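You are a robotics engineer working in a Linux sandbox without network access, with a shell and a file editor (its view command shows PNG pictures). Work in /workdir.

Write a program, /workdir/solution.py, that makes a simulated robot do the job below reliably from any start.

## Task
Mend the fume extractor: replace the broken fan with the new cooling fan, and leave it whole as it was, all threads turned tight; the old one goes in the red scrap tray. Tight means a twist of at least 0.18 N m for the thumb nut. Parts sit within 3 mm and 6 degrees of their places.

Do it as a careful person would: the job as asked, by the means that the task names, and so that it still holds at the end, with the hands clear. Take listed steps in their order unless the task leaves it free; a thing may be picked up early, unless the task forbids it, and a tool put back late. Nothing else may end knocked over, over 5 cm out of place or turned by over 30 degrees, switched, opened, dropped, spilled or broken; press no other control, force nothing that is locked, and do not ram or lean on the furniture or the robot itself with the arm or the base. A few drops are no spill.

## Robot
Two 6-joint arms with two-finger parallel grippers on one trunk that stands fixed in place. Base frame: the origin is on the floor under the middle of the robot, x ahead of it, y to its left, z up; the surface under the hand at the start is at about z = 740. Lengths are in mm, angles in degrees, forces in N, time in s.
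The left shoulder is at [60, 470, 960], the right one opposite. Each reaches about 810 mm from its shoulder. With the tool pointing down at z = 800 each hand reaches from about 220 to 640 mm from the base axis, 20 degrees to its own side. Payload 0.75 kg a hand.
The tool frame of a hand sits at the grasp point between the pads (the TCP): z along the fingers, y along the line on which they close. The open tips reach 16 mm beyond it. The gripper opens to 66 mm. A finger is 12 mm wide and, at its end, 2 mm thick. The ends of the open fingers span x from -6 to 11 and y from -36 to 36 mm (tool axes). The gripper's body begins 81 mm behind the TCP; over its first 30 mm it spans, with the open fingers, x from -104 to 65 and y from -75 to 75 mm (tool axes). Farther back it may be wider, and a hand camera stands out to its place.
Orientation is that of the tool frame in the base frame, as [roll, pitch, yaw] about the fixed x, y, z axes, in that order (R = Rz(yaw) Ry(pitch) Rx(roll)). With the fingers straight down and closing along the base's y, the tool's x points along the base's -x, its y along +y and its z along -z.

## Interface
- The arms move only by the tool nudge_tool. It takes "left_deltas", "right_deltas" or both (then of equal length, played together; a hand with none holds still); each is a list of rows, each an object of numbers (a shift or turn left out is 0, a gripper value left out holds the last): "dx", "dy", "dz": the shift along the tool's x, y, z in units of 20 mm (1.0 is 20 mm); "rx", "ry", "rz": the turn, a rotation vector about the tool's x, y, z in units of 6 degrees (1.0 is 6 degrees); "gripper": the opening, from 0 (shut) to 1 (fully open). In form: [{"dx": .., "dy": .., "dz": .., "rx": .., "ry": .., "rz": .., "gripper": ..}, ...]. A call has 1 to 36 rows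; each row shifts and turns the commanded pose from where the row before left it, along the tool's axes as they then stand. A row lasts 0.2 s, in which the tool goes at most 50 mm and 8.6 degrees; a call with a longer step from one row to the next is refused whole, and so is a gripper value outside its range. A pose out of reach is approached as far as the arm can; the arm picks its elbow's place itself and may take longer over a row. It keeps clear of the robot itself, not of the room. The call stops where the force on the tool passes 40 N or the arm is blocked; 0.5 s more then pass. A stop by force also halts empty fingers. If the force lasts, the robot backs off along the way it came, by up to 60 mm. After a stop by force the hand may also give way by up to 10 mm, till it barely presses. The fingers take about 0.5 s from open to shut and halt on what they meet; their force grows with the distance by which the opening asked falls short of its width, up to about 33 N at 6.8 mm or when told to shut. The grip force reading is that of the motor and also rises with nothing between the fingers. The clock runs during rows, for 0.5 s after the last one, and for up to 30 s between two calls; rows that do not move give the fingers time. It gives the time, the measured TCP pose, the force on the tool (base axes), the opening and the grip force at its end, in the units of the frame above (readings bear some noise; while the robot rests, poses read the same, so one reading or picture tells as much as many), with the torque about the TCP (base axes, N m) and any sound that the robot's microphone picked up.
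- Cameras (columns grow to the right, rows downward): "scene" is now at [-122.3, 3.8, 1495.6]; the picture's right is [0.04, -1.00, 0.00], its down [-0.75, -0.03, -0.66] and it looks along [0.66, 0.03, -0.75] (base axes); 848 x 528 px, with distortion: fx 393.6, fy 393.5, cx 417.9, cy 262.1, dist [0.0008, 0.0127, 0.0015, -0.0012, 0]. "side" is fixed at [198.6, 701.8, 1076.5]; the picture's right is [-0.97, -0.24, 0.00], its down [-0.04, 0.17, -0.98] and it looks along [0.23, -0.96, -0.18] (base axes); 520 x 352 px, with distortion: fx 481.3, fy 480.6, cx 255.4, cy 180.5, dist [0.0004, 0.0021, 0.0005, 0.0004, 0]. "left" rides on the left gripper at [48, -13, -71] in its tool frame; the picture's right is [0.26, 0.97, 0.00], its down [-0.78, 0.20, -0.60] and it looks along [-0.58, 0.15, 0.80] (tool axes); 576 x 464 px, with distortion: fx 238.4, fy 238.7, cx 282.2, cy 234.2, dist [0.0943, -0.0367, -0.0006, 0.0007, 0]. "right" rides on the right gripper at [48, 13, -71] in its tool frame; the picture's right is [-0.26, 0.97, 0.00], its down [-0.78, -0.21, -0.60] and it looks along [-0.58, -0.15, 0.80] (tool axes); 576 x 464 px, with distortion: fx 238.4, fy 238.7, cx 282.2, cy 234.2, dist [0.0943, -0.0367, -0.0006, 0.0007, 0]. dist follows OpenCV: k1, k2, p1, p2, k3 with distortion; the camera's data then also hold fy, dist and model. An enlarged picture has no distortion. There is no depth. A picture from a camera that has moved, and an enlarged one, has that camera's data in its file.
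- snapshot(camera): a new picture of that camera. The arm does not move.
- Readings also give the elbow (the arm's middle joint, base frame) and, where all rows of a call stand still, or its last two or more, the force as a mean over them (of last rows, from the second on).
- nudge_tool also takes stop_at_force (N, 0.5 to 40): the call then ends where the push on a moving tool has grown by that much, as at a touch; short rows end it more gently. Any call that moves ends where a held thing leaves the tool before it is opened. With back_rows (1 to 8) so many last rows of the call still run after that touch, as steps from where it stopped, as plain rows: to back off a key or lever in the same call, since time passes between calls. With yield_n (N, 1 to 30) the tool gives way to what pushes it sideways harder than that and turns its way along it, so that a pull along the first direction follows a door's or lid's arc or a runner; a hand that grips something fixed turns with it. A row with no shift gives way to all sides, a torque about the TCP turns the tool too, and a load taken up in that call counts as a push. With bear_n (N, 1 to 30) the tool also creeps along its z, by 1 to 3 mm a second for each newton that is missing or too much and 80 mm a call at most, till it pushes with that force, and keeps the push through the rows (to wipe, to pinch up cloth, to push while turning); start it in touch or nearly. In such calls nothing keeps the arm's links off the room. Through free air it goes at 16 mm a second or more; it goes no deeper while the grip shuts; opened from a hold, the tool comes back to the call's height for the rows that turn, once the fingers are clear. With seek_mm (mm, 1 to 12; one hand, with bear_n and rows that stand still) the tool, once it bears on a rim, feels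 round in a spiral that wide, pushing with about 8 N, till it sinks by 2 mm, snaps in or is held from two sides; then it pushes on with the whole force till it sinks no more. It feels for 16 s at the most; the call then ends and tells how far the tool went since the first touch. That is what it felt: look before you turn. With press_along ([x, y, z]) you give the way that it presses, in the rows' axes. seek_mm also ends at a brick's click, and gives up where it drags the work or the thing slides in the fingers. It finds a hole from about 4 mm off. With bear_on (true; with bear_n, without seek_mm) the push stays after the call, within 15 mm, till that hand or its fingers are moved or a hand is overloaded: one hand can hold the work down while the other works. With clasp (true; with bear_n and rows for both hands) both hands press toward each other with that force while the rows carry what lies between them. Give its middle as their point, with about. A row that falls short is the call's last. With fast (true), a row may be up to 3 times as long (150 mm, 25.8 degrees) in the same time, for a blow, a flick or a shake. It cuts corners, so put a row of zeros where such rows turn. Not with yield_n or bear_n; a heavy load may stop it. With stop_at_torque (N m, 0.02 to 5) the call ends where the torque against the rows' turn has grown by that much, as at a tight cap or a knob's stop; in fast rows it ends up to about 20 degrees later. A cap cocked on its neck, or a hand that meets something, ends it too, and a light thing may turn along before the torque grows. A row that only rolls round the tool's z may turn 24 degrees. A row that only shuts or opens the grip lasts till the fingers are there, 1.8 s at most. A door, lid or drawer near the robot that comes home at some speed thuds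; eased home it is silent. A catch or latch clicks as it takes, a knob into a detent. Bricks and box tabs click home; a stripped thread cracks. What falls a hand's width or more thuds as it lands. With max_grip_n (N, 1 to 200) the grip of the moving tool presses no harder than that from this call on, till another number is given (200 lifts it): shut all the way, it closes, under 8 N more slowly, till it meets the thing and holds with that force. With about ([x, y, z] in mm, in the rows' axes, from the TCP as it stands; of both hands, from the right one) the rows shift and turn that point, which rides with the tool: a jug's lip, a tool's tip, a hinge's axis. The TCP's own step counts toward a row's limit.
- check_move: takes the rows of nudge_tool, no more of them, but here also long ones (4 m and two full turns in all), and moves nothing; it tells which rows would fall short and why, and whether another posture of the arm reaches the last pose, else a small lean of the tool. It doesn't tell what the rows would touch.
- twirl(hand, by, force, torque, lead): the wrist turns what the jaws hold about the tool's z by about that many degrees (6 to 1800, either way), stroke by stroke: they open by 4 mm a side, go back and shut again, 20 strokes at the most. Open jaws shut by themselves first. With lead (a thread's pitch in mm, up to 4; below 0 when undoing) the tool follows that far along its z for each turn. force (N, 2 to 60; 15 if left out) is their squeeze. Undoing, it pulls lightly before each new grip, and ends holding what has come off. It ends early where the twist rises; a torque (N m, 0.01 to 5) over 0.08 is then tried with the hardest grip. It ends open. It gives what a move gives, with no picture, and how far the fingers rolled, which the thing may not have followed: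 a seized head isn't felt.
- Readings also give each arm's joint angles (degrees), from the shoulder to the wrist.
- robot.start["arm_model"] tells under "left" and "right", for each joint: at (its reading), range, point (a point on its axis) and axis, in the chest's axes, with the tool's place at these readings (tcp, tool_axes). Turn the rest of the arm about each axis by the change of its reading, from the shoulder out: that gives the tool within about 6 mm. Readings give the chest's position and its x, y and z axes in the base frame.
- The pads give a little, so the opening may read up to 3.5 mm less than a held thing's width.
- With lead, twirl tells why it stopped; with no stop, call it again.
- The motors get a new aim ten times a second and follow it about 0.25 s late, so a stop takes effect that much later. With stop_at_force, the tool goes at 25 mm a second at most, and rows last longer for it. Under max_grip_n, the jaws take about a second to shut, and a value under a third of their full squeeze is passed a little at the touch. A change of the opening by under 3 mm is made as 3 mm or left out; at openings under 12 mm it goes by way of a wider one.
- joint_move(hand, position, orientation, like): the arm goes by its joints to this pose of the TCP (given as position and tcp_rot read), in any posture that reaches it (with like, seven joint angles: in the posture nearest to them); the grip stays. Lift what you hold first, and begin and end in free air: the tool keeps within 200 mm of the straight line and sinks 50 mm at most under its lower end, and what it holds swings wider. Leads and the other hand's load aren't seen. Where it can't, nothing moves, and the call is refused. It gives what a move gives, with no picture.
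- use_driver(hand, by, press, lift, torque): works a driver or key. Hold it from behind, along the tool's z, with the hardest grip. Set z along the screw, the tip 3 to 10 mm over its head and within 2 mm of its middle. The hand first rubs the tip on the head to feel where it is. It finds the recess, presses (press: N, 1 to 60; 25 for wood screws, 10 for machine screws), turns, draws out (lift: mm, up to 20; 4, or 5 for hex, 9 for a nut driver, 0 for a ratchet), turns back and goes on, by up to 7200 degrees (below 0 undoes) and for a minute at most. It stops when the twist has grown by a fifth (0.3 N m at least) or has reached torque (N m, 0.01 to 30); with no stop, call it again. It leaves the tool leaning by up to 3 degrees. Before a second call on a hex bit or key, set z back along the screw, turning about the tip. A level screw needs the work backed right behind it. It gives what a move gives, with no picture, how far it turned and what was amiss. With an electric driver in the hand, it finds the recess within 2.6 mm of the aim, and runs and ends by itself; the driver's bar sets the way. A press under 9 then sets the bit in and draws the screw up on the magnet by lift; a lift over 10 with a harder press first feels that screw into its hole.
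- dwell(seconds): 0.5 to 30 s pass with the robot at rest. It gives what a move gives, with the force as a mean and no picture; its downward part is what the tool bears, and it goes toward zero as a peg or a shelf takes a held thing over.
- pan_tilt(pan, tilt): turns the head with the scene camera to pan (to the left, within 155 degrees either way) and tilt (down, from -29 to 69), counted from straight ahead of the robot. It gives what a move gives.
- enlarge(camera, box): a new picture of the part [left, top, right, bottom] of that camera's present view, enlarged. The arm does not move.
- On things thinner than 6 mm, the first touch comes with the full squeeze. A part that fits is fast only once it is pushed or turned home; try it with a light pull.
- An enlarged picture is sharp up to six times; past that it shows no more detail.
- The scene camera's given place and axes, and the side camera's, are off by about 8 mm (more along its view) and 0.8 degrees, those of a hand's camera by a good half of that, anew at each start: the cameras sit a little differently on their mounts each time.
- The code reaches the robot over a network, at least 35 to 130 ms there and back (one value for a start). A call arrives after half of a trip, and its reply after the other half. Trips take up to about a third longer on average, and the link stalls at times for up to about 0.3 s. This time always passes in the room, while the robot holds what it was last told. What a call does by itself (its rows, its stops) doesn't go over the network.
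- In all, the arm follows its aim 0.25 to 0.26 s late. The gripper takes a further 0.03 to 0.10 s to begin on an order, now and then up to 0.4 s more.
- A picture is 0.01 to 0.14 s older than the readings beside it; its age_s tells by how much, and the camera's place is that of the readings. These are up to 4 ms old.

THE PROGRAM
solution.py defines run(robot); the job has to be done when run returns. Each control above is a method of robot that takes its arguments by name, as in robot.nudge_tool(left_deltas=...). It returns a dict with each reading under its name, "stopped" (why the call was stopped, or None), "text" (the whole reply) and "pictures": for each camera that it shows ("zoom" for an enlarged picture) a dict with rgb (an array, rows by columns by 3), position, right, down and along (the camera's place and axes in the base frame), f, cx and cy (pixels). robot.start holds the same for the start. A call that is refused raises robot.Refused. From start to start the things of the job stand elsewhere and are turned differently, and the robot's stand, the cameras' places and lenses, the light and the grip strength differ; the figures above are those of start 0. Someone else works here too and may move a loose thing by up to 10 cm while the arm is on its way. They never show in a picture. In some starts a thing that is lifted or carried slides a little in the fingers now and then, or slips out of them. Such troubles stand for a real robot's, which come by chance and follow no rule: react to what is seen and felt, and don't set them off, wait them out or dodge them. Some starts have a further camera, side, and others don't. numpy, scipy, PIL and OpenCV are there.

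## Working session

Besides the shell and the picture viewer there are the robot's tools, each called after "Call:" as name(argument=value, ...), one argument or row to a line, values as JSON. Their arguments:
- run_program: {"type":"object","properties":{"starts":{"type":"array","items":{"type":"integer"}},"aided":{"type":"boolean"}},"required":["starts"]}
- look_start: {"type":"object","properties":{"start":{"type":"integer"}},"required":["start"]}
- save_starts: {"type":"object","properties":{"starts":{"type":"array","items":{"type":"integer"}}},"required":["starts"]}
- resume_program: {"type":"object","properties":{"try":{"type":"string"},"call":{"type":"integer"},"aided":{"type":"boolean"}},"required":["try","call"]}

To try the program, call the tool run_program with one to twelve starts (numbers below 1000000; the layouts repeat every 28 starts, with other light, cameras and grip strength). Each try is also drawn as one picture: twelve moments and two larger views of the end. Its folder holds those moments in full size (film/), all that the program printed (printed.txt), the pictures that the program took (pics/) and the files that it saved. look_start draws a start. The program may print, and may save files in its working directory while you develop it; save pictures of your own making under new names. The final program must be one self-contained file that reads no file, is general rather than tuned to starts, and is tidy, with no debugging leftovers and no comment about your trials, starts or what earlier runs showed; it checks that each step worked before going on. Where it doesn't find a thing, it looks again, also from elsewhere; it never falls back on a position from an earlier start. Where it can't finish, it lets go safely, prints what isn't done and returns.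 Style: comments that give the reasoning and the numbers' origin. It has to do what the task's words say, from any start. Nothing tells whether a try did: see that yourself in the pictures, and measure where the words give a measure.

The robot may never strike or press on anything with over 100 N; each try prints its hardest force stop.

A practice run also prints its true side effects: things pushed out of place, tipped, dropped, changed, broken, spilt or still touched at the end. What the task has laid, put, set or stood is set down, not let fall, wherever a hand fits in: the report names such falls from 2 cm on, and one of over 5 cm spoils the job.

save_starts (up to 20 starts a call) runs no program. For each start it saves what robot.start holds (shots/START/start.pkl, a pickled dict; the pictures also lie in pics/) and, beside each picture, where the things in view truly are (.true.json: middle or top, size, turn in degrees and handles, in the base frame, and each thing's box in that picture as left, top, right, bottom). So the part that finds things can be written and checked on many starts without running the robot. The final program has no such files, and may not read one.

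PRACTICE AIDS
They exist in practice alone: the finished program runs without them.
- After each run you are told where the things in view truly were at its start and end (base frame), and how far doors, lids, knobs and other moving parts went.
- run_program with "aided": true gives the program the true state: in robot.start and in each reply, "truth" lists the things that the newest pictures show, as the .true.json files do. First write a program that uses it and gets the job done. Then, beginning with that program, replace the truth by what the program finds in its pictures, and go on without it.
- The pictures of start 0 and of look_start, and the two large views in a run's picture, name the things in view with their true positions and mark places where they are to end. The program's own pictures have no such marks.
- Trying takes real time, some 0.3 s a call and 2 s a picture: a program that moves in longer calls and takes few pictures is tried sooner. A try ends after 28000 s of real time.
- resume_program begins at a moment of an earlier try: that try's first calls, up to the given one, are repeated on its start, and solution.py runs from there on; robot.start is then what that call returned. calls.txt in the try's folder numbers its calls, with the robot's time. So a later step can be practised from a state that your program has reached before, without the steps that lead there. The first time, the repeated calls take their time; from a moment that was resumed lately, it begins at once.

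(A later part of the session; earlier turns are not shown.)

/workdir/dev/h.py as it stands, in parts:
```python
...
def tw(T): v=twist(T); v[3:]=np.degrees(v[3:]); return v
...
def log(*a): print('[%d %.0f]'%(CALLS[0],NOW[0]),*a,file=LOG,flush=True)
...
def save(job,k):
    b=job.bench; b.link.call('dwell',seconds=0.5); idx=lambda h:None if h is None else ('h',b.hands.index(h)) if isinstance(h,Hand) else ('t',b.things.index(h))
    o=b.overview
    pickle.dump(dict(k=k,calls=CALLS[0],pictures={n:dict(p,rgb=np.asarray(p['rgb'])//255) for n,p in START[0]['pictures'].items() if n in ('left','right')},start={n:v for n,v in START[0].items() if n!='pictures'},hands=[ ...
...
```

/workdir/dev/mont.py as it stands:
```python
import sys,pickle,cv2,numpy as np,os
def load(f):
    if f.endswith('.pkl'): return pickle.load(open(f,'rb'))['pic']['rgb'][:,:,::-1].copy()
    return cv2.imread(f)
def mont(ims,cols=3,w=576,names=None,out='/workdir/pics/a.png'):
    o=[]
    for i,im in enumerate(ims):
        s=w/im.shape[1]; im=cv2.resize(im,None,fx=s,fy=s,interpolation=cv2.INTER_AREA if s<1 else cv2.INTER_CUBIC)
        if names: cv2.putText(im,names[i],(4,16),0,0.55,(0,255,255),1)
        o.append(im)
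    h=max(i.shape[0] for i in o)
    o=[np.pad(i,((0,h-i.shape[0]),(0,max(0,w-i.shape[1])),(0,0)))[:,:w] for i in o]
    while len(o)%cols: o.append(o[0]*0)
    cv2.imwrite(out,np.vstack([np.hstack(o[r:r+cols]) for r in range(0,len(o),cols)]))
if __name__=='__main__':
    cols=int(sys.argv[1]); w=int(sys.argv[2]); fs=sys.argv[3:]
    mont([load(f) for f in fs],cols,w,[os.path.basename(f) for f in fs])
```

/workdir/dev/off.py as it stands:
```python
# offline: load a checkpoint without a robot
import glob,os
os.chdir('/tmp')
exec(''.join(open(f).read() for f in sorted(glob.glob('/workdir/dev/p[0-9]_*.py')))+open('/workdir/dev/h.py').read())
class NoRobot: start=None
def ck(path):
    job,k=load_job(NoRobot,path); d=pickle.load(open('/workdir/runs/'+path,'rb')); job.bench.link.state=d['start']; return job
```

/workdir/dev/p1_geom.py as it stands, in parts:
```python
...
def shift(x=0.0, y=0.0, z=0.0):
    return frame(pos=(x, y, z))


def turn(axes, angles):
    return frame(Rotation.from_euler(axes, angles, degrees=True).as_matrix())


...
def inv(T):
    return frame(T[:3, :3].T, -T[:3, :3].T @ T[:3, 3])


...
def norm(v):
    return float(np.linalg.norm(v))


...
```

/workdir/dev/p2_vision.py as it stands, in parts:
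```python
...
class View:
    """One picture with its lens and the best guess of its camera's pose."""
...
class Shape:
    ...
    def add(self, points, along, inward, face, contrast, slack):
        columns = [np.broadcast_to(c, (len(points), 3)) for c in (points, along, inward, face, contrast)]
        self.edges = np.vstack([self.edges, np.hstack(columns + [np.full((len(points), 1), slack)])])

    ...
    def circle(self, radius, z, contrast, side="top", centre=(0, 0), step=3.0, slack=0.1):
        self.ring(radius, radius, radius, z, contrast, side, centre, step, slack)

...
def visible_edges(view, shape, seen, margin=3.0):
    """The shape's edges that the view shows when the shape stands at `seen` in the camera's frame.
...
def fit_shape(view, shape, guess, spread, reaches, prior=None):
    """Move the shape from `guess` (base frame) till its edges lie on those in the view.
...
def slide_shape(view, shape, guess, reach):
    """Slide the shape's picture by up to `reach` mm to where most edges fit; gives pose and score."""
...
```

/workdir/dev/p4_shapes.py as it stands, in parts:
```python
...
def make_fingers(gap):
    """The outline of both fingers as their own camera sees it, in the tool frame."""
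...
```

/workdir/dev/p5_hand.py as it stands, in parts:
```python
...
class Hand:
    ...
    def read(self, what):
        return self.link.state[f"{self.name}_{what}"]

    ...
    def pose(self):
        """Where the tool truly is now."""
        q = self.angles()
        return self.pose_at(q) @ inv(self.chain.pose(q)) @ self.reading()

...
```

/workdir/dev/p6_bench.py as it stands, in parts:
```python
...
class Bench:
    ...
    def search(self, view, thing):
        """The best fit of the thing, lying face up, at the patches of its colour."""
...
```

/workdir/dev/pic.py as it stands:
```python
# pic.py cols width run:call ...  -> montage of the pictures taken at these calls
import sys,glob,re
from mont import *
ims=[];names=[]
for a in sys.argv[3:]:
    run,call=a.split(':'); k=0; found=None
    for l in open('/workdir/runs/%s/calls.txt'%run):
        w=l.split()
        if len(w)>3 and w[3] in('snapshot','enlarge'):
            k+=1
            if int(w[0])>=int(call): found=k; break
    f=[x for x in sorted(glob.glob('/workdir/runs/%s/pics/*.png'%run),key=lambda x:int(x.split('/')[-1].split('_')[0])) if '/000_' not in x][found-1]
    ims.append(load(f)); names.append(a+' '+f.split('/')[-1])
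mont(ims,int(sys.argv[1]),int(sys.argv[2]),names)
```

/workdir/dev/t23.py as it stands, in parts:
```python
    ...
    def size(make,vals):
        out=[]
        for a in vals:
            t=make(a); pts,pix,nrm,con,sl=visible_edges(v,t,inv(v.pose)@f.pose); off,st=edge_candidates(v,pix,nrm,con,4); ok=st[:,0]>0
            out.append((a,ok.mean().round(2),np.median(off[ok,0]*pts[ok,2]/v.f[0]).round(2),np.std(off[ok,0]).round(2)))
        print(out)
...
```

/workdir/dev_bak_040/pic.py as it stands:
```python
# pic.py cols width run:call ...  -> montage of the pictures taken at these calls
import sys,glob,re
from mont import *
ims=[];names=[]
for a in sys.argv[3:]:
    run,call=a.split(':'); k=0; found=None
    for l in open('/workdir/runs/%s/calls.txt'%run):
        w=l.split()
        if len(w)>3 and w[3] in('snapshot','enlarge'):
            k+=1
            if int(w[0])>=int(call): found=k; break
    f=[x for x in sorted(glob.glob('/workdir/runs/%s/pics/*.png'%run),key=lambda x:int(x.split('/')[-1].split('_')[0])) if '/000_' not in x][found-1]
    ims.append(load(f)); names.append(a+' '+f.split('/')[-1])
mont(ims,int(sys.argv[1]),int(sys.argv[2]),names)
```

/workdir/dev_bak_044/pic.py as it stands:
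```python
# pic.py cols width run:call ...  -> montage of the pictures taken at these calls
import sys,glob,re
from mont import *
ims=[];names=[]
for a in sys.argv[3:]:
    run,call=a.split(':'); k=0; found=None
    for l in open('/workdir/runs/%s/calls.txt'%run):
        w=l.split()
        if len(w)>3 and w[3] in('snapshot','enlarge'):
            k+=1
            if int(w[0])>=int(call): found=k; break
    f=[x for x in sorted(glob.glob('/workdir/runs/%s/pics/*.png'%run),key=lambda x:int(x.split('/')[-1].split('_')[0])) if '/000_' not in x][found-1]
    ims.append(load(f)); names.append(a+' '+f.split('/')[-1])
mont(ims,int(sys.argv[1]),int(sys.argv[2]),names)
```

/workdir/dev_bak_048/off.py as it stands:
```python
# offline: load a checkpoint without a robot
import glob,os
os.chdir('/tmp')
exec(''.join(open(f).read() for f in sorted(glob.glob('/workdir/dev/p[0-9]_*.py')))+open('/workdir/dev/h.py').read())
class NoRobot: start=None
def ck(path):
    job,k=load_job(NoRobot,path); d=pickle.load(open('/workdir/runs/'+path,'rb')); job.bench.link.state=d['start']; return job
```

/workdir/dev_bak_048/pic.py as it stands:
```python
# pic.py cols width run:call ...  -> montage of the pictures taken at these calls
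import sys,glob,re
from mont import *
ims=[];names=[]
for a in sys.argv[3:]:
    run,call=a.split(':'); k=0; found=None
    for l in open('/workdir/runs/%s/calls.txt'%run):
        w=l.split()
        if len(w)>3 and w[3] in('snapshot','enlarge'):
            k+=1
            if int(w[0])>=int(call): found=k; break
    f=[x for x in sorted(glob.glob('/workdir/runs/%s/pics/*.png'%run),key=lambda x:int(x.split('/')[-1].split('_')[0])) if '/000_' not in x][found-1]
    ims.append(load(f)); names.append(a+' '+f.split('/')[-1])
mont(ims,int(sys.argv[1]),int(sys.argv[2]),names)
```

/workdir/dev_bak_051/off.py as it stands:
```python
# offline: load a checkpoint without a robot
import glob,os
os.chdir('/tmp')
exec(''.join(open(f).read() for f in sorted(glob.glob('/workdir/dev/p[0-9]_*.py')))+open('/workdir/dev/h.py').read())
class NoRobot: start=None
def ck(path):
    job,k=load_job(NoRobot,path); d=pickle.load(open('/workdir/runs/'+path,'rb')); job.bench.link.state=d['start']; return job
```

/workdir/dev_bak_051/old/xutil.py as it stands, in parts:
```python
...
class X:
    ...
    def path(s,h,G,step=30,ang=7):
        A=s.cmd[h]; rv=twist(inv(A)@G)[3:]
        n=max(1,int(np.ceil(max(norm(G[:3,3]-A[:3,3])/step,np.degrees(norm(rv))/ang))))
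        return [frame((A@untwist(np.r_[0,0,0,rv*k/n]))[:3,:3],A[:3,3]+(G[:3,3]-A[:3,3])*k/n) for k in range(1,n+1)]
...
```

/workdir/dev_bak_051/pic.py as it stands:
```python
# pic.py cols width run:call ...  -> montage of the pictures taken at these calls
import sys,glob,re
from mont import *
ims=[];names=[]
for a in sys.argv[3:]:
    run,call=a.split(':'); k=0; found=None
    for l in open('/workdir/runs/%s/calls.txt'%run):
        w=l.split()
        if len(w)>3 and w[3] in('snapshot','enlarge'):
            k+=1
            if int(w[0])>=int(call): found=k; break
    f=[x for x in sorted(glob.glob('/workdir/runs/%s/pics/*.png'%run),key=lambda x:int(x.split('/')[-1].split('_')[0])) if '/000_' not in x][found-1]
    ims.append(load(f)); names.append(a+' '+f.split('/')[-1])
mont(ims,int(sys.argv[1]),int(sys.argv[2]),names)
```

```bash
cd /workdir/dev; python3 pic.py 3 480 057_start205:151 057_start205:156 057_start205:171 057_start205:559 057_start205:562 057_start205:564
```

```text
(no output)
```

View /workdir/pics/a.png

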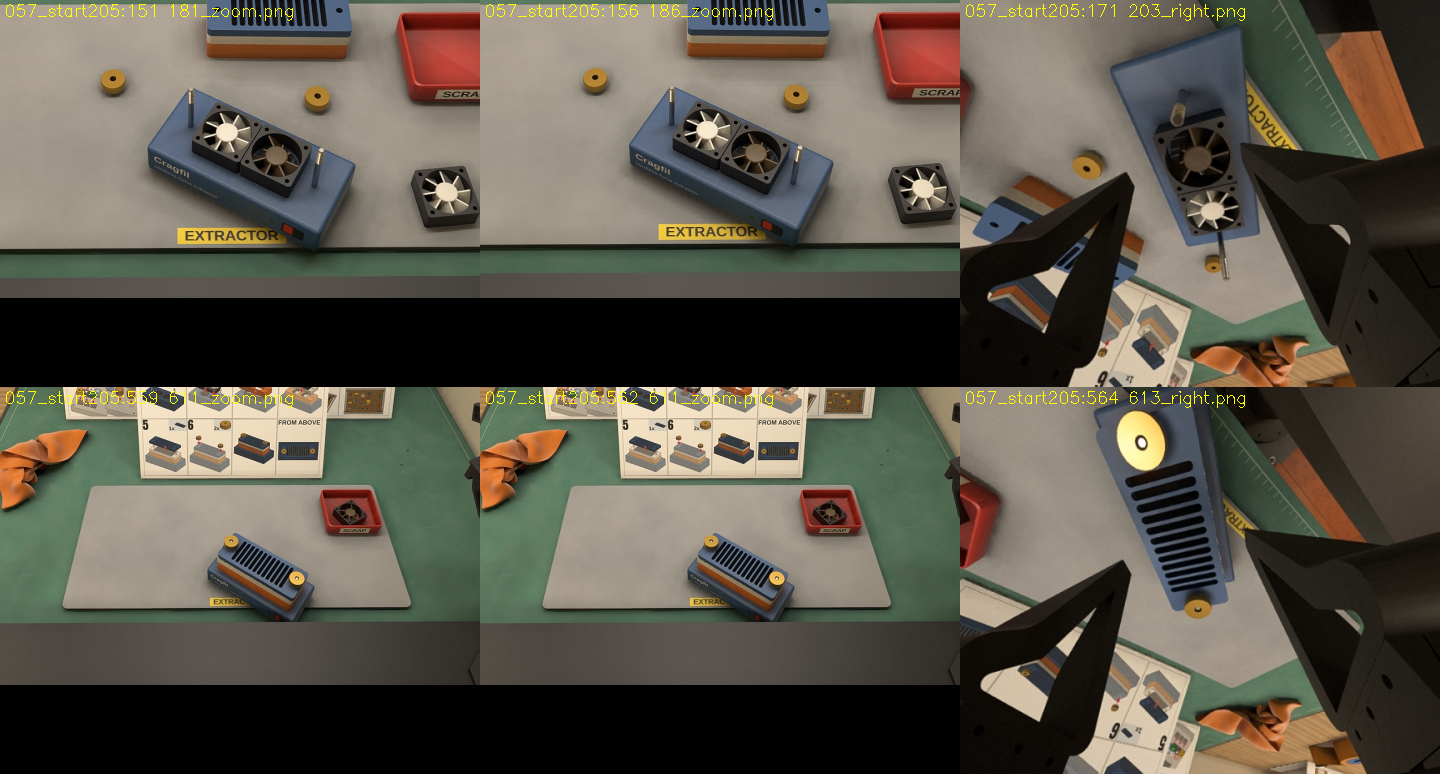

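```bash
cd /workdir; cat > dev/creep.py <<'EOF'
import re,glob,sys,numpy as np
for f in sorted(glob.glob('/workdir/runs/0[45]*/log.txt')):
    if int(f.split('/')[-2][:3])<int(sys.argv[1]): continue
    step=None; P={}; last=None; m=[]
    for l in open(f):
        s=re.search(r'STEP (\d+)',l)
        if s: step=int(s.group(1)); P[step]=[last,last]
        b=re.search(r'base\[(-?\d+),(-?\d+),\d+\]/(-?[\d.]+)',l)
        if b and step is not None: last=np.array([float(x) for x in b.groups()]); P[step][1]=last
        if 'fingers None' in l: m.append(np.array(re.search(r'None \[(.*)\]',l).group(1).split(),float)[:3])
    if 10 in P and 2 in P and len(m)>1:
        print(f.split('/')[-2],P[2][0],' '.join('%d:%4.0f/%3.0f'%(k,np.linalg.norm((P[k][1]-P[k][0])[:2]),(P[k][1]-P[k][0])[2]) for k in (2,3,9,10)),(m[-2]-[48,-13,-71]).round(),(m[-1]-[48,13,-71]).round())
EOF
python3 dev/creep.py 44; awk '/STEP 2/{p=1} /STEP 3/{p=0} p' runs/057_start205/log.txt | grep -v "err\|fit " | sed -n 8,40p | cut -c1-130
```

```text
047_start1 [408. -39. -72.] 2:   6/ -4 3:   2/  0 9:  18/ 11 10:   9/ -5 [-6.  0. 10.] [ 3.  1. -1.]
047_start2 [365. -12. -60.] 2:   6/ -4 3:   0/  0 9:  19/  1 10:   4/ -3 [-0.  5. -4.] [ 6. -0. -6.]
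048_start1 [400. -36. -73.] 2:   2/ -1 3:   7/  6 9:  21/ 10 10:   9/ -7 [-5.  0. 10.] [ 3.  1. -1.]
048_start10 [374. -23. -71.] 2:   1/ -1 3:   4/  1 9:  12/  3 10:   8/ -6 [ 2. -1.  2.] [-3. -2. 10.]
049_start100 [415. -36. -67.] 2:   5/ -3 3:   1/  0 9:  14/  1 10:   8/ -6 [-5.  2. -0.] [-0. -3. -0.]
049_start101 [357. -10. -36.] 2:   6/ -5 3:   1/ -1 9:  10/ -4 10:   6/ -6 [-6.  4.  5.] [-5.  4. -5.]
049_start102 [345.   6. -99.] 2:   1/  0 3:   1/  0 9:   4/  3 10:   9/ -5 [-2.  1. -1.] [10.  3. -4.]
049_start103 [ 341.  -40. -115.] 2:   1/  0 3:   4/  2 9:  10/  7 10:  14/ -8 [1. 8. 7.] [ 4. -5. -3.]
049_start104 [ 405.    4. -105.] 2:   6/ -3 3:   4/  3 9:   8/  4 10:  11/ -8 [ 2.  7. -6.] [-2. -2. -3.]
049_start106 [351. -23. -50.] 2:   4/ -2 3:  14/ -3 9:  12/ -4 10:   8/ -6 [ 7. -2. -7.] [ 3.  2. -4.]
049_start107 [389.  -7. -63.] 2:   9/ -3 3:   3/  1 9:  32/  7 10:  12/-10 [3. 1. 6.] [-7.  3. -0.]
049_start96 [341.   3. -96.] 2:   0/  0 3:   2/  1 9:  10/  9 10:   5/ -3 [ 0. -1.  1.] [-1.  0.  0.]
049_start97 [360. -36. -87.] 2:   1/ -1 3:   6/  2 9:   5/  5 10:  11/ -6 [ 1. -0.  1.] [0. 1. 4.]
049_start98 [443. 113.  33.] 2:   4/ -2 3:   9/  6 9:   8/  5 10:   2/ -2 [-2.  1. -4.] [-1. -1. -3.]
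049_start99 [340.  44. -95.] 2:   2/ -1 3:   4/  2 9:   8/  7 10:   7/ -4 [-3. -0.  3.] [-1.  0.  3.]
057_start205 [ 335.  -26. -111.] 2:  38/-12 3:   3/  3 9:  12/  5 10:  30/-10 [-3.  1. 10.] [ 1.  3. -3.]
057_start207 [ 384.  -96. -170.] 2:   6/  5 3:  23/  4 9:  11/ -8 10:   9/  2 [-6.  0.  0.] [-4.  5.  1.]
057_start211 [ 360.   27. -104.] 2:   5/ -2 3:   2/  2 9:   6/  3 10:   9/ -4 [-5. -4.  3.] [ 0.  1. -7.]
057_start233 [ 330.  -26. -111.] 2:   1/  0 3:   7/  4 9:   4/  4 10:   6/ -3 [-6.  1. 11.] [-1. -2. -4.]
[38 66]    LIFT 0.5 [ 0.5 -0. ]
[39 67]   r 2  [304.6 -84.3 851.3] F [ 4.4  6.5 -2. ] Tz -0.03 gap 38.0  
[40 68]   r 2  [303.4 -84.2 851.3] F [ 3.5  4.3 -2.5] Tz 0.01 gap 38.0  
[41 75]   r 29 [0, 38] [303.3 -84.  852.2] F [-0.3 -0.4 -0.6] Tz 0.05 gap 38.2  
[42 75]    T base[331,-34,797]/-113/0 shroud[331,-34,800]/-113/0 filter[331,-34,818]/-113/0 grille[331,-34,830]/-113/0 nut[357,26,
[42 75]    LIFT 1.2 [ 0.5 -0.1]
[43 76]   r 2  [300.1 -87.3 851.5] F [ 3.9  6.7 -2.8] Tz -0.02 gap 38.2  
[44 77]   r 2  [299.2 -88.3 851.8] F [ 3.6  5.  -2.1] Tz -0.05 gap 38.2  
[45 84]   r 29 [0, 38] [298.9 -88.7 853. ] F [0.2 1.1 1.3] Tz 0.01 gap 38.4  
[46 84]    T base[329,-37,797]/-115/0 shroud[329,-37,800]/-115/0 filter[329,-37,818]/-115/0 grille[329,-37,830]/-115/0 nut[357,22,
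[46 84]    LIFT 1.9 [0.5 0. ]
[47 86]   r 2  [295.5 -90.8 853.6] F [ 4.   5.7 -2.3] Tz 0.01 gap 38.4  
[48 87]   r 2  [296.5 -91.5 853.8] F [ 2.8  4.4 -1.7] Tz -0.02 gap 38.4  
[49 94]   r 29 [0, 38] [296.5 -91.  854.8] F [ 0.3  0.4 -0.2] Tz 0.02 gap 38.2  
[50 94]    T base[329,-39,797]/-116/0 shroud[329,-39,800]/-116/0 filter[329,-39,818]/-116/0 grille[329,-39,830]/-116/0 nut[358,20,
[50 94]    LIFT 2.7 [0.5 0. ]
[51 95]   r 2  [294.5 -93.  854.8] F [ 0.5  1.1 -1. ] Tz -0.01 gap 38.2  
[52 96]   r 2  [295.4 -93.4 854.9] F [-0.3 -1.4 -2. ] Tz -0.01 gap 38.2  
[53 104]   r 29 [0, 38] [296.  -93.1 855.8] F [ 0.   2.1 -0.3] Tz 0.02 gap 37.6  
[54 104]    T base[327,-42,797]/-116/0 shroud[327,-42,800]/-116/0 filter[327,-42,818]/-116/0 grille[327,-42,830]/-116/0 nut[356,16
[54 104]    LIFT 3.6 [0.5 0. ]
[55 105]   r 2  [293.4 -96.2 854.9] F [ 3.3  4.8 -1.6] Tz 0.0 gap 37.6  
[56 106]   r 2  [292.1 -95.7 854.8] F [ 2.8  4.7 -1.8] Tz 0.01 gap 37.6  
[57 113]   r 29 [0, 38] [292.1 -95.9 855.5] F [-1.5 -2.8 -0.7] Tz -0.03 gap 37.6  
[58 113]    T base[324,-46,797]/-117/0 shroud[324,-46,800]/-117/0 filter[324,-46,818]/-117/0 grille[324,-46,830]/-117/0 nut[354,12
[58 113]    LIFT 4.3 [0.5 0. ]
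[59 114]   r 2  [289.  -99.4 856. ] F [ 4.2  7.2 -1.5] Tz 0.0 gap 37.6  
[60 122]   r 29 [0, 38] [289.1 -99.5 857.2] F [-1.  -2.4 -0.6] Tz 0.03 gap 37.6  
[61 122]    T base[321,-50,797]/-117/0 shroud[321,-50,800]/-117/0 filter[321,-50,818]/-117/0 grille[321,-50,830]/-117/0 nut[351,8,
[61 122]    LIFT 4.9 [0.5 0.1]
[62 123]   r 2  [ 284.9 -103.1  856.1] F [ 3.4  4.2 -2.7] Tz -0.02 gap 37.6  
[63 131]   r 29 [0, 38] [ 284.7 -103.3  856.6] F [ 0.3  0.3 -0.4] Tz 0.03 gap 37.6  
[64 131]    T base[318,-54,797]/-118/0 shroud[318,-54,800]/-118/0 filter[318,-54,818]/-118/0 grille[318,-54,830]/-118/0 nut[348,4,
```

```bash
cd /workdir; grep "  load \|grasp \|STEP [23]" runs/057_start205/log.txt | cut -c1-70 | head -40; sed -n 60,110p dev/p4_shapes.py | grep -n "PAD\|TIP" ; grep -n "PAD\b.*=\|^TIP" dev/p4_shapes.py; awk '/def make_fingers/{p=1} /^def make_jaws/{q=1} p' dev/p4_shapes.py | head -50
```

```text
[18 26] grasp right extractor
[31 49] STEP 2 take off the first nut
[71 146]    load [ 3.2 -2.3 20.1] tilt 4
[76 162]    load [ 2.4 -2.9 25.2] tilt 2
[82 169] STEP 3 take off the second nut
[118 261]    load [-0.3 -0.  21.5] tilt 1
[122 272]    load [-0.1  0.  21.4] tilt 0
[128 279] grasp right cover
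[140 301]    load [ 1.1 -3.1 22.8] tilt 8
[143 309]    load [ 1.1 -3.1 22.8] tilt 8
[169 355] grasp right broken fan
[179 368]    load [ 2.5 -3.1 22.1] tilt 0
[182 374]    load [ 2.4 -3.2 24.7] tilt 2
[188 382] grasp right new fan
[197 395]    load [ 1.5 -3.1 22.3] tilt 0
[200 400]    load [ 1.5 -3.1 24.9] tilt 1
[202 402]    load [ 1.4 -3.1 24.9] tilt 1
[204 404]    load [ 1.4 -3.1 24.9] tilt 1
[206 405]    load [ 1.5 -3.1 24.9] tilt 1
[215 414]    load [ 1.4 -3.1 24.9] tilt 1
[220 420] grasp right cover
[231 436]    load [ 0.7 -2.  22.9] tilt 8
[251 467] grasp left thumb nut
[261 482]    load [ 2.4 -0.1 19.7] tilt 1
[263 487]    load [ 2.5 -0.5 19.1] tilt 3
[265 489]    load [ 2.5 -0.1 19.4] tilt 1
[267 490]    load [ 2.   0.1 19.8] tilt 2
[269 491]    load [ 2.1 -0.1 19.7] tilt 2
[274 496]    load [ 2.7 -0.2 19.2] tilt 1
[395 670] grasp right thumb nut
[406 686]    load [ 1.9 -3.3 23.2] tilt 1
[408 690]    load [ 2.8 -3.3 22.3] tilt 2
[410 692]    load [ 2.3 -3.  22.7] tilt 2
[412 693]    load [ 2.1 -3.  23. ] tilt 2
[414 695]    load [ 1.9 -3.1 23.1] tilt 1
[424 704]    load [ 3.2 -3.3 21.7] tilt 3
[427 722]    load [ 2.9 -3.4 22. ] tilt 3
[430 725]    load [ 3.1 -3.1 21.8] tilt 3
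[432 726]    load [ 3.2 -3.5 21.8] tilt 3
[434 728]    load [ 3.2 -3.4 21.7] tilt 3
18:TIP = 16.0  # the fingertips reach this far beyond the TCP
19:PAD = np.array([2.5, 0.0, 9.0])  # the middle of the patch where a finger touches, in the tool frame
def make_fingers(gap):
    """The outline of both fingers as their own camera sees it, in the tool frame."""
    shape = Shape()
    for s in (-1, 1):
        def at(x, y, z):
            return np.array([x, s * (gap / 2 + y), z])
        face = (48, 0, -71)
        shape.line(at(7.9, 3.0, 14), at(12.75, 13.3, -10), (0, -s, 0), face, DARK, 2, 0.05)
        shape.line(at(6.0, -0.08, TIP), at(-0.8, -0.08, TIP), (0, s, -1), face, DARK, 0.6, 0.05)
        shape.line(at(-3.0, 0.12, 14), at(-13.05, 2.86, -14), (1, s, 0), face, DARK, 2, 0.05)
    return shape


def make_jaws(gap):
    """Blocks a little larger than the fingers."""
    shape = Shape()
    for s in SIDES:
        rims = ((TIP + 0.7, -3, 8.3, -0.7, 3), (-14, -14.5, 15, 2, 16.5), (-32, -21, 20, 3.5, 25))
        shape.hull([(x, s * (gap / 2 + y), z) for z, *xy in rims for x in xy[:2] for y in xy[2:]])
        shape.hull([(x, s * (gap / 2 + y), z) for x in (-25, 27) for y in (2, 32) for z in (-32, -81)])
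    return shape


def make_gripper():
    """The gripper's body as the robot's data give it, and a housing round its camera."""
    shape = Shape()
    shape.hull([(x, y, z) for x in (-104, 65) for y in (-75, 75) for z in (-81, -230)])
    shape.hull([(x, y, z) for x in (25, 75) for y in (-35, 35) for z in (-52, -110)])
    return shape


def turned_over(height):
    return shift(z=height) @ turn("x", 180)


def nut_seat(side, lift=0.0):
    return shift(side * STUD_X, 0, DECK_Z + STACK_H + lift)


def fan_seat(side, lift=0.0):
    return shift(side * FAN_X, 0, DECK_Z + lift)


BASE, STACK, PLAIN_STACK, NUT = make_base(), make_stack(), make_stack(False), make_nut()
WHITE_FAN, ANY_FAN, TRAY, BOARD, GRIPPER = make_fan(), make_fan(False), make_tray(), make_board(), make_gripper()
TUMBLED_NUT, TUMBLED_FAN = make_tumbled_nut(), make_tumbled_fan()
```

```bash
cd /workdir; cat > dev/loady.py <<'EOF'
import re,glob,sys,numpy as np
for f in sorted(glob.glob('/workdir/runs/0[4-9]*/log.txt')):
    if int(f.split('/')[-2][:3])<int(sys.argv[1]): continue
    h=None; Y={'l':[],'r':[]}; m=[]
    for l in open(f):
        s=re.search(r'\]   ([lr]) \d',l)
        if s: h=s.group(1)
        s=re.search(r'grasp (\w)',l)
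        if s: g=s.group(1)
        b=re.search(r'  load \[(.*?)\]',l)
        if b and h and 'fingers' not in l: Y[h].append(np.array(b.group(1).split(),float)); h=None
        if 'fingers None' in l: m.append(np.array(re.search(r'None \[(.*)\]',l).group(1).split(),float)[:3])
    if len(m)>1: print(f.split('/')[-2],' '.join('%s %s'%(k,np.median(v,0).round(1) if v else None) for k,v in Y.items()))
EOF
python3 dev/loady.py 47; sed -n 60,326p dev/p2_vision.py | awk '/^class Fit/{p=1} p'
```

```text
047_start0 l [ 1.4 -0.1 20.5] r None
047_start1 l [ 2.9 -0.2 18.6] r [ 2.  -0.1 21.8]
047_start10 l [ 3.1  0.1 21.8] r [ 0.9  0.  21.8]
047_start11 l [-2.4 -0.1 18.8] r [ 1.6 -0.2 21.6]
047_start2 l [ 3.6  0.  17.6] r [ 2.  -0.1 22.6]
047_start3 l [ 2.6 -0.1 21.3] r [ 0.5 -0.1 21.6]
047_start4 l [ 4.4 -0.1 20.4] r [ 1.4 -0.2 22.4]
047_start5 l [ 1.9 -0.1 21.2] r [ 3.   0.  21.7]
047_start6 l [ 1.8 -0.3 21. ] r [ 3.6 -0.1 22.6]
047_start7 l [ 1.2  0.1 21.4] r [ 5.2 -0.  13.3]
047_start8 l [ 1.2 -0.3 20.7] r [-0.1 -0.2 20.7]
047_start9 l [ 0.5 -0.  19.2] r [ 1.3  0.2 19.8]
048_start0 l [ 2.2 -0.1 22.3] r [ 5.2 -0.1 21.3]
048_start1 l [ 2.2  0.  17.7] r [ 2.6 -0.1 17. ]
048_start10 l [ 2.3 -0.2 18.9] r [ 1.8  0.  20.3]
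048_start11 l None r [ 2.5 -0.1  6.6]
048_start2 l [-0.8 -0.  20.2] r [ 2.6 -0.1 24.7]
048_start3 l [ 0.4 -0.1 20.8] r [-4.8 -0.2 23. ]
048_start4 l [ 1.2  0.  19.7] r [-0.1 -0.2 22.5]
048_start5 l [ 1.   0.1 18.8] r [ 0.  -0.2 22.9]
048_start6 l [ 3.9 -0.1 21.6] r [ 1.  -0.2 21.2]
048_start7 l [0.9 0.  8.4] r [-2.  -0.1 15.1]
048_start8 l [-0.6 -0.2 22.5] r [-0.1 -0.2 21.2]
048_start9 l [ 0.2  0.  22.2] r [ 2.7  0.  20.6]
049_start100 l [ 3.2 -0.1 19.4] r [ 2.2 -0.1 21.9]
049_start101 l [ 2.1  0.  18.8] r [ 2.7 -0.1 21.1]
049_start102 l [ 1.4 -0.2 19.2] r [ 3.6 -0.1 21.4]
049_start103 l [ 2.2 -0.4 18. ] r [ 1.9  0.  21.5]
049_start104 l [ 3.5 -0.2 19.5] r [ 1.9 -0.2 21.1]
049_start105 l [ 0.3  0.2 22.5] r None
049_start106 l [ 3.5 -0.1 20.4] r [ 2.6 -0.2 20.4]
049_start107 l [ 4.5  0.  19.2] r [ 1.4 -0.1 22.2]
049_start96 l [ 1.9 -0.2 18.2] r [ 2.  -0.1 22. ]
049_start97 l [ 2.3 -0.1 21.2] r [ 2.  -0.1 21.6]
049_start98 l [ 2.9  0.  20.1] r [ 8.8  0.  20.2]
049_start99 l [ 3.2 -0.1 18.8] r [ 3.  -0.1 20.2]
050_start0 l [ 0.7 -0.2 22.4] r [ 5.6 -0.1 22.2]
050_start1 l [-1.4 -0.  24.2] r [ 3.7 -0.1 23.7]
050_start10 l [-0.1 -0.  21.3] r [ 0.2 -0.2 21.5]
050_start105 l [ 2.1  0.  22.3] r [ 5.1 -0.1 21.6]
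050_start2 l None r [-0.9 -0.4 22.9]
050_start3 l [ 2.8 -0.1 22.2] r [-1.4 -0.1 23.3]
050_start4 l [ 0.4  0.  21. ] r [ 1.9 -0.2 21.9]
050_start5 l [-0.1  0.1 23. ] r [ 1.2 -0.  21. ]
050_start6 l [-0.6  0.  21.8] r [ 2.9 -0.1 22.4]
050_start7 l [ 0.8  0.  19.2] r [-0.3 -0.2 20.8]
050_start8 l [-0.9 -0.1 21.8] r [ 1.6 -0.1 23.1]
050_start9 l [-1.5  0.  22. ] r [ 4.6 -0.  21.9]
055_start205 l [ 0.4  0.1 21.1] r [ 2.8 -3.  21.5]
057_start205 l [ 2.2 -0.1 19.7] r [ 2.3 -3.1 22.8]
057_start207 l [ 2.5  0.  17.9] r [ 1.6 -0.4 21.3]
057_start211 l [ 1.2 -0.  19.4] r [ 0.7 -0.1 21.5]
057_start233 l [ 1.7 -0.2 18.6] r [ 1.3  0.  21.6]
class Fit:
    """What a fit found: the pose, the share of visible edges that matched, and its firmness."""

    def __init__(self, pose, share=0.0, count=0, information=np.zeros((6, 6))):
        self.pose, self.share, self.count, self.information = pose, share, count, information


def fit_shape(view, shape, guess, spread, reaches, prior=None):
    """Move the shape from `guess` (base frame) till its edges lie on those in the view.

    spread: how far (three mm, three degrees, in the shape's axes) the pose may lie from `prior`.
    reaches: how many mm around each edge is searched, round by round."""
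    pose, prior = guess, guess if prior is None else prior
    stiffness = np.diag(1 / np.maximum(np.r_[spread[:3], np.radians(spread[3:])], 1e-4) ** 2)
    for reach in reaches:
        seen = inv(view.pose) @ pose
        points, pixels, normals, contrasts, slack = visible_edges(view, shape, seen)
        if len(points) < 12:
            return Fit(pose)
        scale = view.f[0] / np.median(points[:, 2])
        window, noise = max(reach * scale, 2.5), np.hypot(0.35, slack * scale)
        offsets, strengths = edge_candidates(view, pixels, normals, contrasts, window)
        local = apply(inv(seen), points)
        moves = [np.broadcast_to(e, local.shape) for e in np.eye(3)] + [np.cross(e, local) / 50 for e in np.eye(3)]
        slopes = [np.sum((view.lens(points + 0.05 * m @ seen[:3, :3].T) - pixels) * normals, 1) / 0.05 for m in moves]
        slopes = np.stack(slopes, 1) * [1, 1, 1, 50, 50, 50]
        step, away = np.zeros(6), twist(inv(prior) @ pose)
        for width in (1.0, 0.7, 0.5, 0.35, 0.25):
            # Each sample pulls toward its nearest candidate, the less the farther off that is.
            limit = np.maximum(window * width * 1.3, 3.5 * noise)
            misses = np.where(strengths > 0, offsets - (slopes @ step)[:, None], 1e6)
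            miss = np.take_along_axis(misses, np.argmin(np.abs(misses), 1)[:, None], 1)[:, 0]
            weights = np.maximum(1 - (miss / limit) ** 2, 0) ** 2 / np.maximum(noise, limit / 5) ** 2
            weights *= 0.25  # neighbouring samples share their errors
            information = slopes.T @ (weights[:, None] * slopes)
            step += np.linalg.solve(information + stiffness, slopes.T @ (weights * miss) - stiffness @ (away + step))
        pose = pose @ untwist(step)
    matched = np.abs(miss) < 3 * noise
    return Fit(pose, float(matched.mean()), int(matched.sum()), information)


def slide_shape(view, shape, guess, reach):
    """Slide the shape's picture by up to `reach` mm to where most edges fit; gives pose and score."""
    seen = inv(view.pose) @ guess
    points, pixels, normals, contrasts, _ = visible_edges(view, shape, seen)
    if len(points) < 8:
        return guess, 0.0
    pick = np.linspace(0, len(points) - 1, min(len(points), 160)).astype(int)
    pixels, normals, contrasts = pixels[pick], normals[pick], contrasts[pick]
    middle = points.mean(0)
    scale = view.f[0] / middle[2]
    gap = max(2.0, reach * scale / 14)
    steps = np.arange(-14, 15) * min(gap, reach * scale / 14)
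    slides = np.stack(np.meshgrid(steps, steps), -1).reshape(-1, 2)
    at = pixels[:, None] + slides
    rise = np.log((view.colours(at + gap * normals[:, None]) + 12) / (view.colours(at - gap * normals[:, None]) + 12))
    scores = np.clip(np.einsum("nsc,nc->ns", rise, contrasts), -0.3, 0.5).mean(0) / 0.5
    best = np.argmax(scores)
    before, after = unit(view.rays(view.lens(middle) + np.array([[0, 0], slides[best]])))
    return view.pose @ untwist(np.r_[0, 0, 0, np.cross(before, after)]) @ seen, float(scores[best])


def sight(view, plain, full, guess, reach, spread, tries=12):
    """Fit a shape that may be up to `reach` mm from the guess: right there, else roughly first.

    Parallel edges can trap a fit, so a poor one is tried again from starts scattered within the spread."""
    fine, scatter = (3, 2, 1.5, 0.8, 0.6), np.random.default_rng(0)
    fits = [fit_shape(view, full, guess, spread, fine)]
    for k in range(tries):
        if max(fit.share for fit in fits) < (0.88 if k < 6 else 0.75):
            start = guess @ untwist((k > 1) * scatter.normal(0, 0.6, 6) * np.r_[spread[:3], np.radians(spread[3:])])
            start = slide_shape(view, plain, start, reach)[0] if k else start
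            rough = fit_shape(view, plain, start, spread, (6, 4, 3, 2) if reach > 6 else (3, 2))
            fits.append(fit_shape(view, full, rough.pose, spread, fine, start if k < 2 else rough.pose))
    return max(fits, key=lambda fit: fit.share - 0.004 * norm(fit.pose[:3, 3] - guess[:3, 3]) - 0.008 * angle_of(inv(guess) @ fit.pose))
```

```bash
cd /workdir/dev; cat mont.py | head -30; cat > t42.py <<'EOF'
exec(open('/workdir/dev/off.py').read())
import sys; sys.path.insert(0,'/workdir/dev')
from mont import *
from PIL import Image
def view(p):
    d=json.load(open(p+'.json')); d['rgb']=np.array(Image.open(p+'.png').convert('RGB')); return View(d)
def pics(run):
    g=sorted([x[:-4] for x in glob.glob('/workdir/runs/%s/pics/*.png'%run) if '/000_' not in x],key=lambda x:int(x.split('/')[-1].split('_')[0]))
    calls=[int(l.split()[0]) for l in open('/workdir/runs/%s/calls.txt'%run) if l.split()[3] in('snapshot','enlarge')]
    return dict(zip(calls,g))
def overlay(v,shape,pose,col=(0,255,0)):
    pts,pix,*_=visible_edges(v,shape,inv(v.pose)@pose); im=(255*(v.rgb/255.)**0.5).astype(np.uint8).copy()
    for p in pix: cv2.circle(im,tuple(int(round(c)) for c in p),1,col,-1)
    return im
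if __name__=='__main__':
  P=pics('057_start205'); v=view(P[14]); v.pose=shift(48, 13, -71) @ turn("xyz", [-36.64, 0, 90 + 14.84]); fingers=make_fingers(65.9)
  fits=[fit_shape(v, fingers, slide_shape(v, fingers, shift(z=d), 13)[0], [5, 5, 5, 0.4, 0.4, 0.4],(4, 3, 2, 1, 0.6, 0.5), np.eye(4)) for d in range(-9, 10, 3)]
  for f in fits: print('%.2f'%f.share,f.count,tw(f.pose))
  f=max(fits,key=lambda f:f.share)
  Image.fromarray(overlay(v,fingers,f.pose)).resize((1272,int(1272*v.size[1]/v.size[0]))).save('/workdir/pics/a.png')
EOF
python3 t42.py
```

```text
import sys,pickle,cv2,numpy as np,os
def load(f):
    if f.endswith('.pkl'): return pickle.load(open(f,'rb'))['pic']['rgb'][:,:,::-1].copy()
    return cv2.imread(f)
def mont(ims,cols=3,w=576,names=None,out='/workdir/pics/a.png'):
    o=[]
    for i,im in enumerate(ims):
        s=w/im.shape[1]; im=cv2.resize(im,None,fx=s,fy=s,interpolation=cv2.INTER_AREA if s<1 else cv2.INTER_CUBIC)
        if names: cv2.putText(im,names[i],(4,16),0,0.55,(0,255,255),1)
        o.append(im)
    h=max(i.shape[0] for i in o)
    o=[np.pad(i,((0,h-i.shape[0]),(0,max(0,w-i.shape[1])),(0,0)))[:,:w] for i in o]
    while len(o)%cols: o.append(o[0]*0)
    cv2.imwrite(out,np.vstack([np.hstack(o[r:r+cols]) for r in range(0,len(o),cols)]))
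if __name__=='__main__':
    cols=int(sys.argv[1]); w=int(sys.argv[2]); fs=sys.argv[3:]
    mont([load(f) for f in fs],cols,w,[os.path.basename(f) for f in fs])
0.43 31 [-4.4 -6.   0.9  0.  -0.  -0. ]
0.44 32 [-4.4 -6.1  1.3  0.  -0.  -0. ]
0.42 31 [-4.3 -6.1  1.5  0.  -0.1 -0. ]
0.82 61 [-1.4 -3.7  2.9 -0.2 -0.3  0.8]
0.82 61 [-1.4 -3.7  2.9 -0.2 -0.3  0.8]
0.82 61 [-1.4 -3.7  2.9 -0.2 -0.3  0.8]
0.82 61 [-1.4 -3.7  2.9 -0.2 -0.3  0.8]
```

View /workdir/pics/a.png

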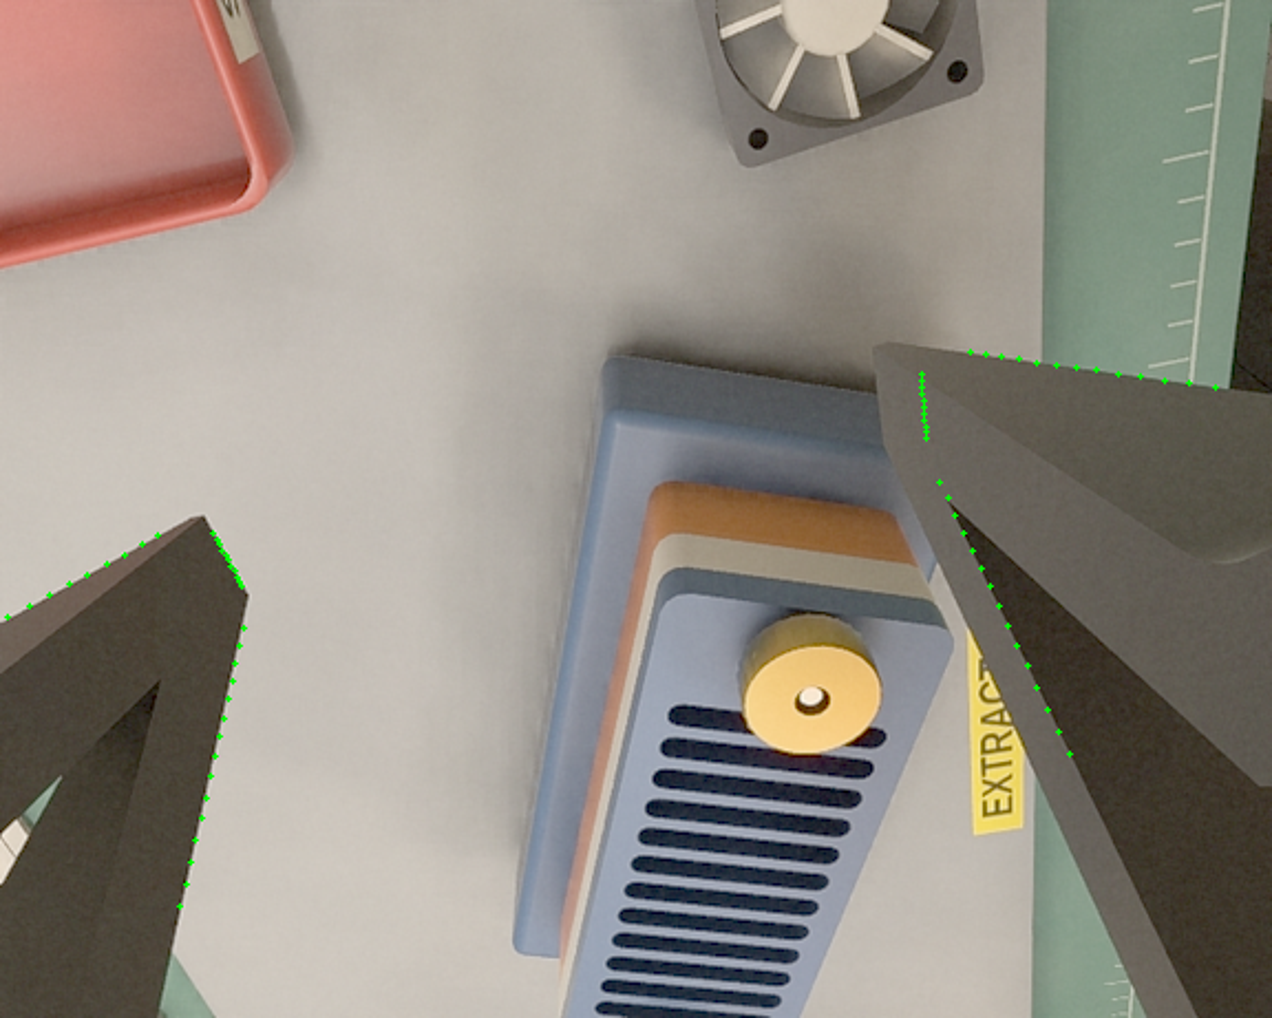

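```bash
cd /workdir/dev; cat > t43.py <<'EOF'
exec(open('/workdir/dev/t42.py').read().split("if __name__")[0])
import re,time
seen=set(); data=[]
for d in sorted(glob.glob('/workdir/runs/0[345]*')):
    run=d.split('/')[-1]; st=run.split('start')[1]
    if st in seen or not os.path.exists(d+'/calls.txt'): continue
    P=pics(run); got=0
    for c,p in P.items():
        if c>45: break
        if not p.endswith('zoom'): continue
        j=json.load(open(p+'.json'))
        if j['position'][2]<1200 and j['f']<900:
            v=view(p); side=1 if v.pose[1,3]>0 and got==0 else 0
            data.append((run,c,p,j['position'])); got+=1
    if got: seen.add(st)
print(len(data),len(seen)); pickle.dump(data,open('/workdir/dev/fingerset.pk','wb'))
for x in data[:6]: print(x, json.load(open(x[2]+'.json')))
EOF
python3 t43.py | cut -c1-420
```

```text
138 67
('031_start0', 10, '/workdir/runs/031_start0/pics/011_zoom', [403.8, 254.1, 1001.3]) {'position': [403.8, 254.1, 1001.3], 'right': [0.8398, 0.5428, -0.0013], 'down': [0.4368, -0.6745, 0.5952], 'along': [0.3221, -0.5005, -0.8036], 'f': 504.2, 'cx': 272.8, 'cy': 289.4, 'age_s': 0.023}
('031_start0', 14, '/workdir/runs/031_start0/pics/016_zoom', [402.9, -107.5, 1001.2]) {'position': [402.9, -107.5, 1001.2], 'right': [-0.8383, 0.5452, -0.0021], 'down': [0.4364, 0.6734, 0.5967], 'along': [0.3267, 0.4993, -0.8025], 'f': 504.2, 'cx': 272.8, 'cy': 289.4, 'age_s': 0.029}
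('031_start1', 10, '/workdir/runs/031_start1/pics/011_zoom', [401.0, 127.5, 1001.5]) {'position': [401.0, 127.5, 1001.5], 'right': [0.8348, 0.5505, -0.0022], 'down': [0.4434, -0.6698, 0.5956], 'along': [0.3264, -0.4982, -0.8033], 'f': 504.2, 'cx': 272.8, 'cy': 289.4, 'age_s': 0.042}
('031_start1', 14, '/workdir/runs/031_start1/pics/016_zoom', [400.3, -234.4, 999.1]) {'position': [400.3, -234.4, 999.1], 'right': [-0.8357, 0.5493, -0.0017], 'down': [0.4412, 0.673, 0.5936], 'along': [0.3272, 0.4954, -0.8047], 'f': 504.2, 'cx': 272.8, 'cy': 289.4, 'age_s': 0.022}
('031_start12', 10, '/workdir/runs/031_start12/pics/011_zoom', [412.2, 257.4, 1000.8]) {'position': [412.2, 257.4, 1000.8], 'right': [0.9434, 0.3315, -0.0023], 'down': [0.2681, -0.7589, 0.5935], 'along': [0.195, -0.5606, -0.8048], 'f': 504.2, 'cx': 272.8, 'cy': 289.4, 'age_s': 0.08}
('031_start12', 14, '/workdir/runs/031_start12/pics/016_zoom', [412.2, -116.7, 999.0]) {'position': [412.2, -116.7, 999.0], 'right': [-0.9405, 0.3397, 0.0019], 'down': [0.2732, 0.7532, 0.5983], 'along': [0.2018, 0.5632, -0.8012], 'f': 504.2, 'cx': 272.8, 'cy': 289.4, 'age_s': 0.099}
```

```bash
cd /workdir/dev; cat > t44.py <<'EOF'
exec(open('/workdir/dev/t42.py').read().split("if __name__")[0])
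import time
data=pickle.load(open('/workdir/dev/fingerset.pk','rb')); fingers=make_fingers(65.9); out=[]
def F(v,g): return fit_shape(v, fingers, g, [5, 5, 5, 0.4, 0.4, 0.4],(4, 3, 2, 1, 0.6, 0.5), np.eye(4))
for run,c,p,_ in data[int(sys.argv[1])::2]:
    v=view(p); side=1 if v.pose[1,2]<0 else -1
    v.pose=shift(48, -13*side, -71) @ turn("xyz", [-36.64, 0, 90 - 14.84*side])
    old=[F(v,slide_shape(v, fingers, shift(z=d), 13)[0]) for d in range(-9, 10, 3)]
    t=time.time()
    sl=[slide_shape(v, fingers, shift(z=d), 13)[0] for d in range(-15, 16, 3)]
    new=[F(v,s) for s in sl]
    grid=[F(v,shift(x,y,z)) for x in (-6,0,6) for y in (-6,-2,2,6) for z in (-12,-6,0,6,12)]
    b=lambda fs:max(fs,key=lambda f:f.share)
    o,n,g=b(old),b(new),b(grid); out.append((run,c,[(f.share,tw(f.pose)) for f in (o,n,g)],time.time()-t))
pickle.dump(out,open('/workdir/dev/fo%s.pk'%sys.argv[1],'wb'))
EOF
python3 t44.py 0 & python3 t44.py 1; wait; python3 - <<'EOF'
import pickle,numpy as np
np.set_printoptions(precision=1,suppress=True)
out=pickle.load(open('/workdir/dev/fo0.pk','rb'))+pickle.load(open('/workdir/dev/fo1.pk','rb'))
S=np.array([[s for s,_ in r[2]] for r in out]); print(np.round(np.sort(S.max(1))[:20],2).tolist(), np.mean([r[3] for r in out]))
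B=np.array([max(r[2],key=lambda x:x[0])[1] for r in out]); print(B.mean(0),B.std(0),np.abs(B).max(0))
for r in out:
    best=max(r[2],key=lambda x:x[0])
    if min(s for s,_ in r[2])<0.92 or max(np.abs(t-best[1])[:3].max() for _,t in r[2])>0.7: print(r[0],r[1],*['%.2f %s'%(s,t[:3]) for s,t in r[2]])
EOF
```

```text
[0.78, 0.79, 0.83, 0.84, 0.86, 0.88, 0.88, 0.91, 0.92, 0.92, 0.93, 0.93, 0.93, 0.93, 0.94, 0.94, 0.94, 0.94, 0.95, 0.95] 0.5935347598531971
[ 1.  -0.5 -0.6  0.  -0.   0. ] [3.9 2.9 4.9 0.3 0.2 0.3] [ 9.9  8.5 15.8  0.9  0.5  0.9]
037_start15 14 0.58 [  5.2   2.6 -14.1] 1.00 [  5.7   3.3 -15.8] 1.00 [  5.7   3.3 -15.8]
037_start4 10 0.78 [-1.4 -1.6 -2.7] 0.78 [-1.4 -1.6 -2.7] 0.78 [-1.4 -1.6 -2.7]
037_start9 14 0.83 [ 4.  -1.9 -0.9] 0.83 [ 4.  -1.9 -0.9] 0.83 [ 4.  -1.9 -0.9]
041_start37 14 0.91 [ 2.3  6.8 -3.7] 0.91 [ 2.3  6.8 -3.7] 0.91 [ 2.3  6.8 -3.7]
031_start0 14 0.88 [-3.5 -3.3  4.2] 0.88 [-3.5 -3.3  4.2] 0.88 [-3.5 -3.3  4.2]
039_start27 10 0.86 [ 2.8  3.7 -5.9] 0.86 [ 2.8  3.7 -5.9] 0.86 [ 2.8  3.7 -5.9]
041_start70 10 0.88 [4.  0.6 1.1] 0.88 [4.  0.6 1.1] 0.88 [4.  0.6 1.1]
049_start98 10 0.92 [ 1.7 -0.8  3.5] 0.92 [ 1.7 -0.8  3.5] 0.92 [ 1.7 -0.8  3.5]
051_start200 10 0.79 [-1.3 -3.8  4.6] 0.79 [-1.3 -3.8  4.6] 0.79 [-1.3 -3.8  4.6]
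051_start205 14 0.82 [-1.4 -3.7  2.9] 0.84 [-3.2 -6.5  8.6] 0.84 [-3.2 -6.5  8.6]
```

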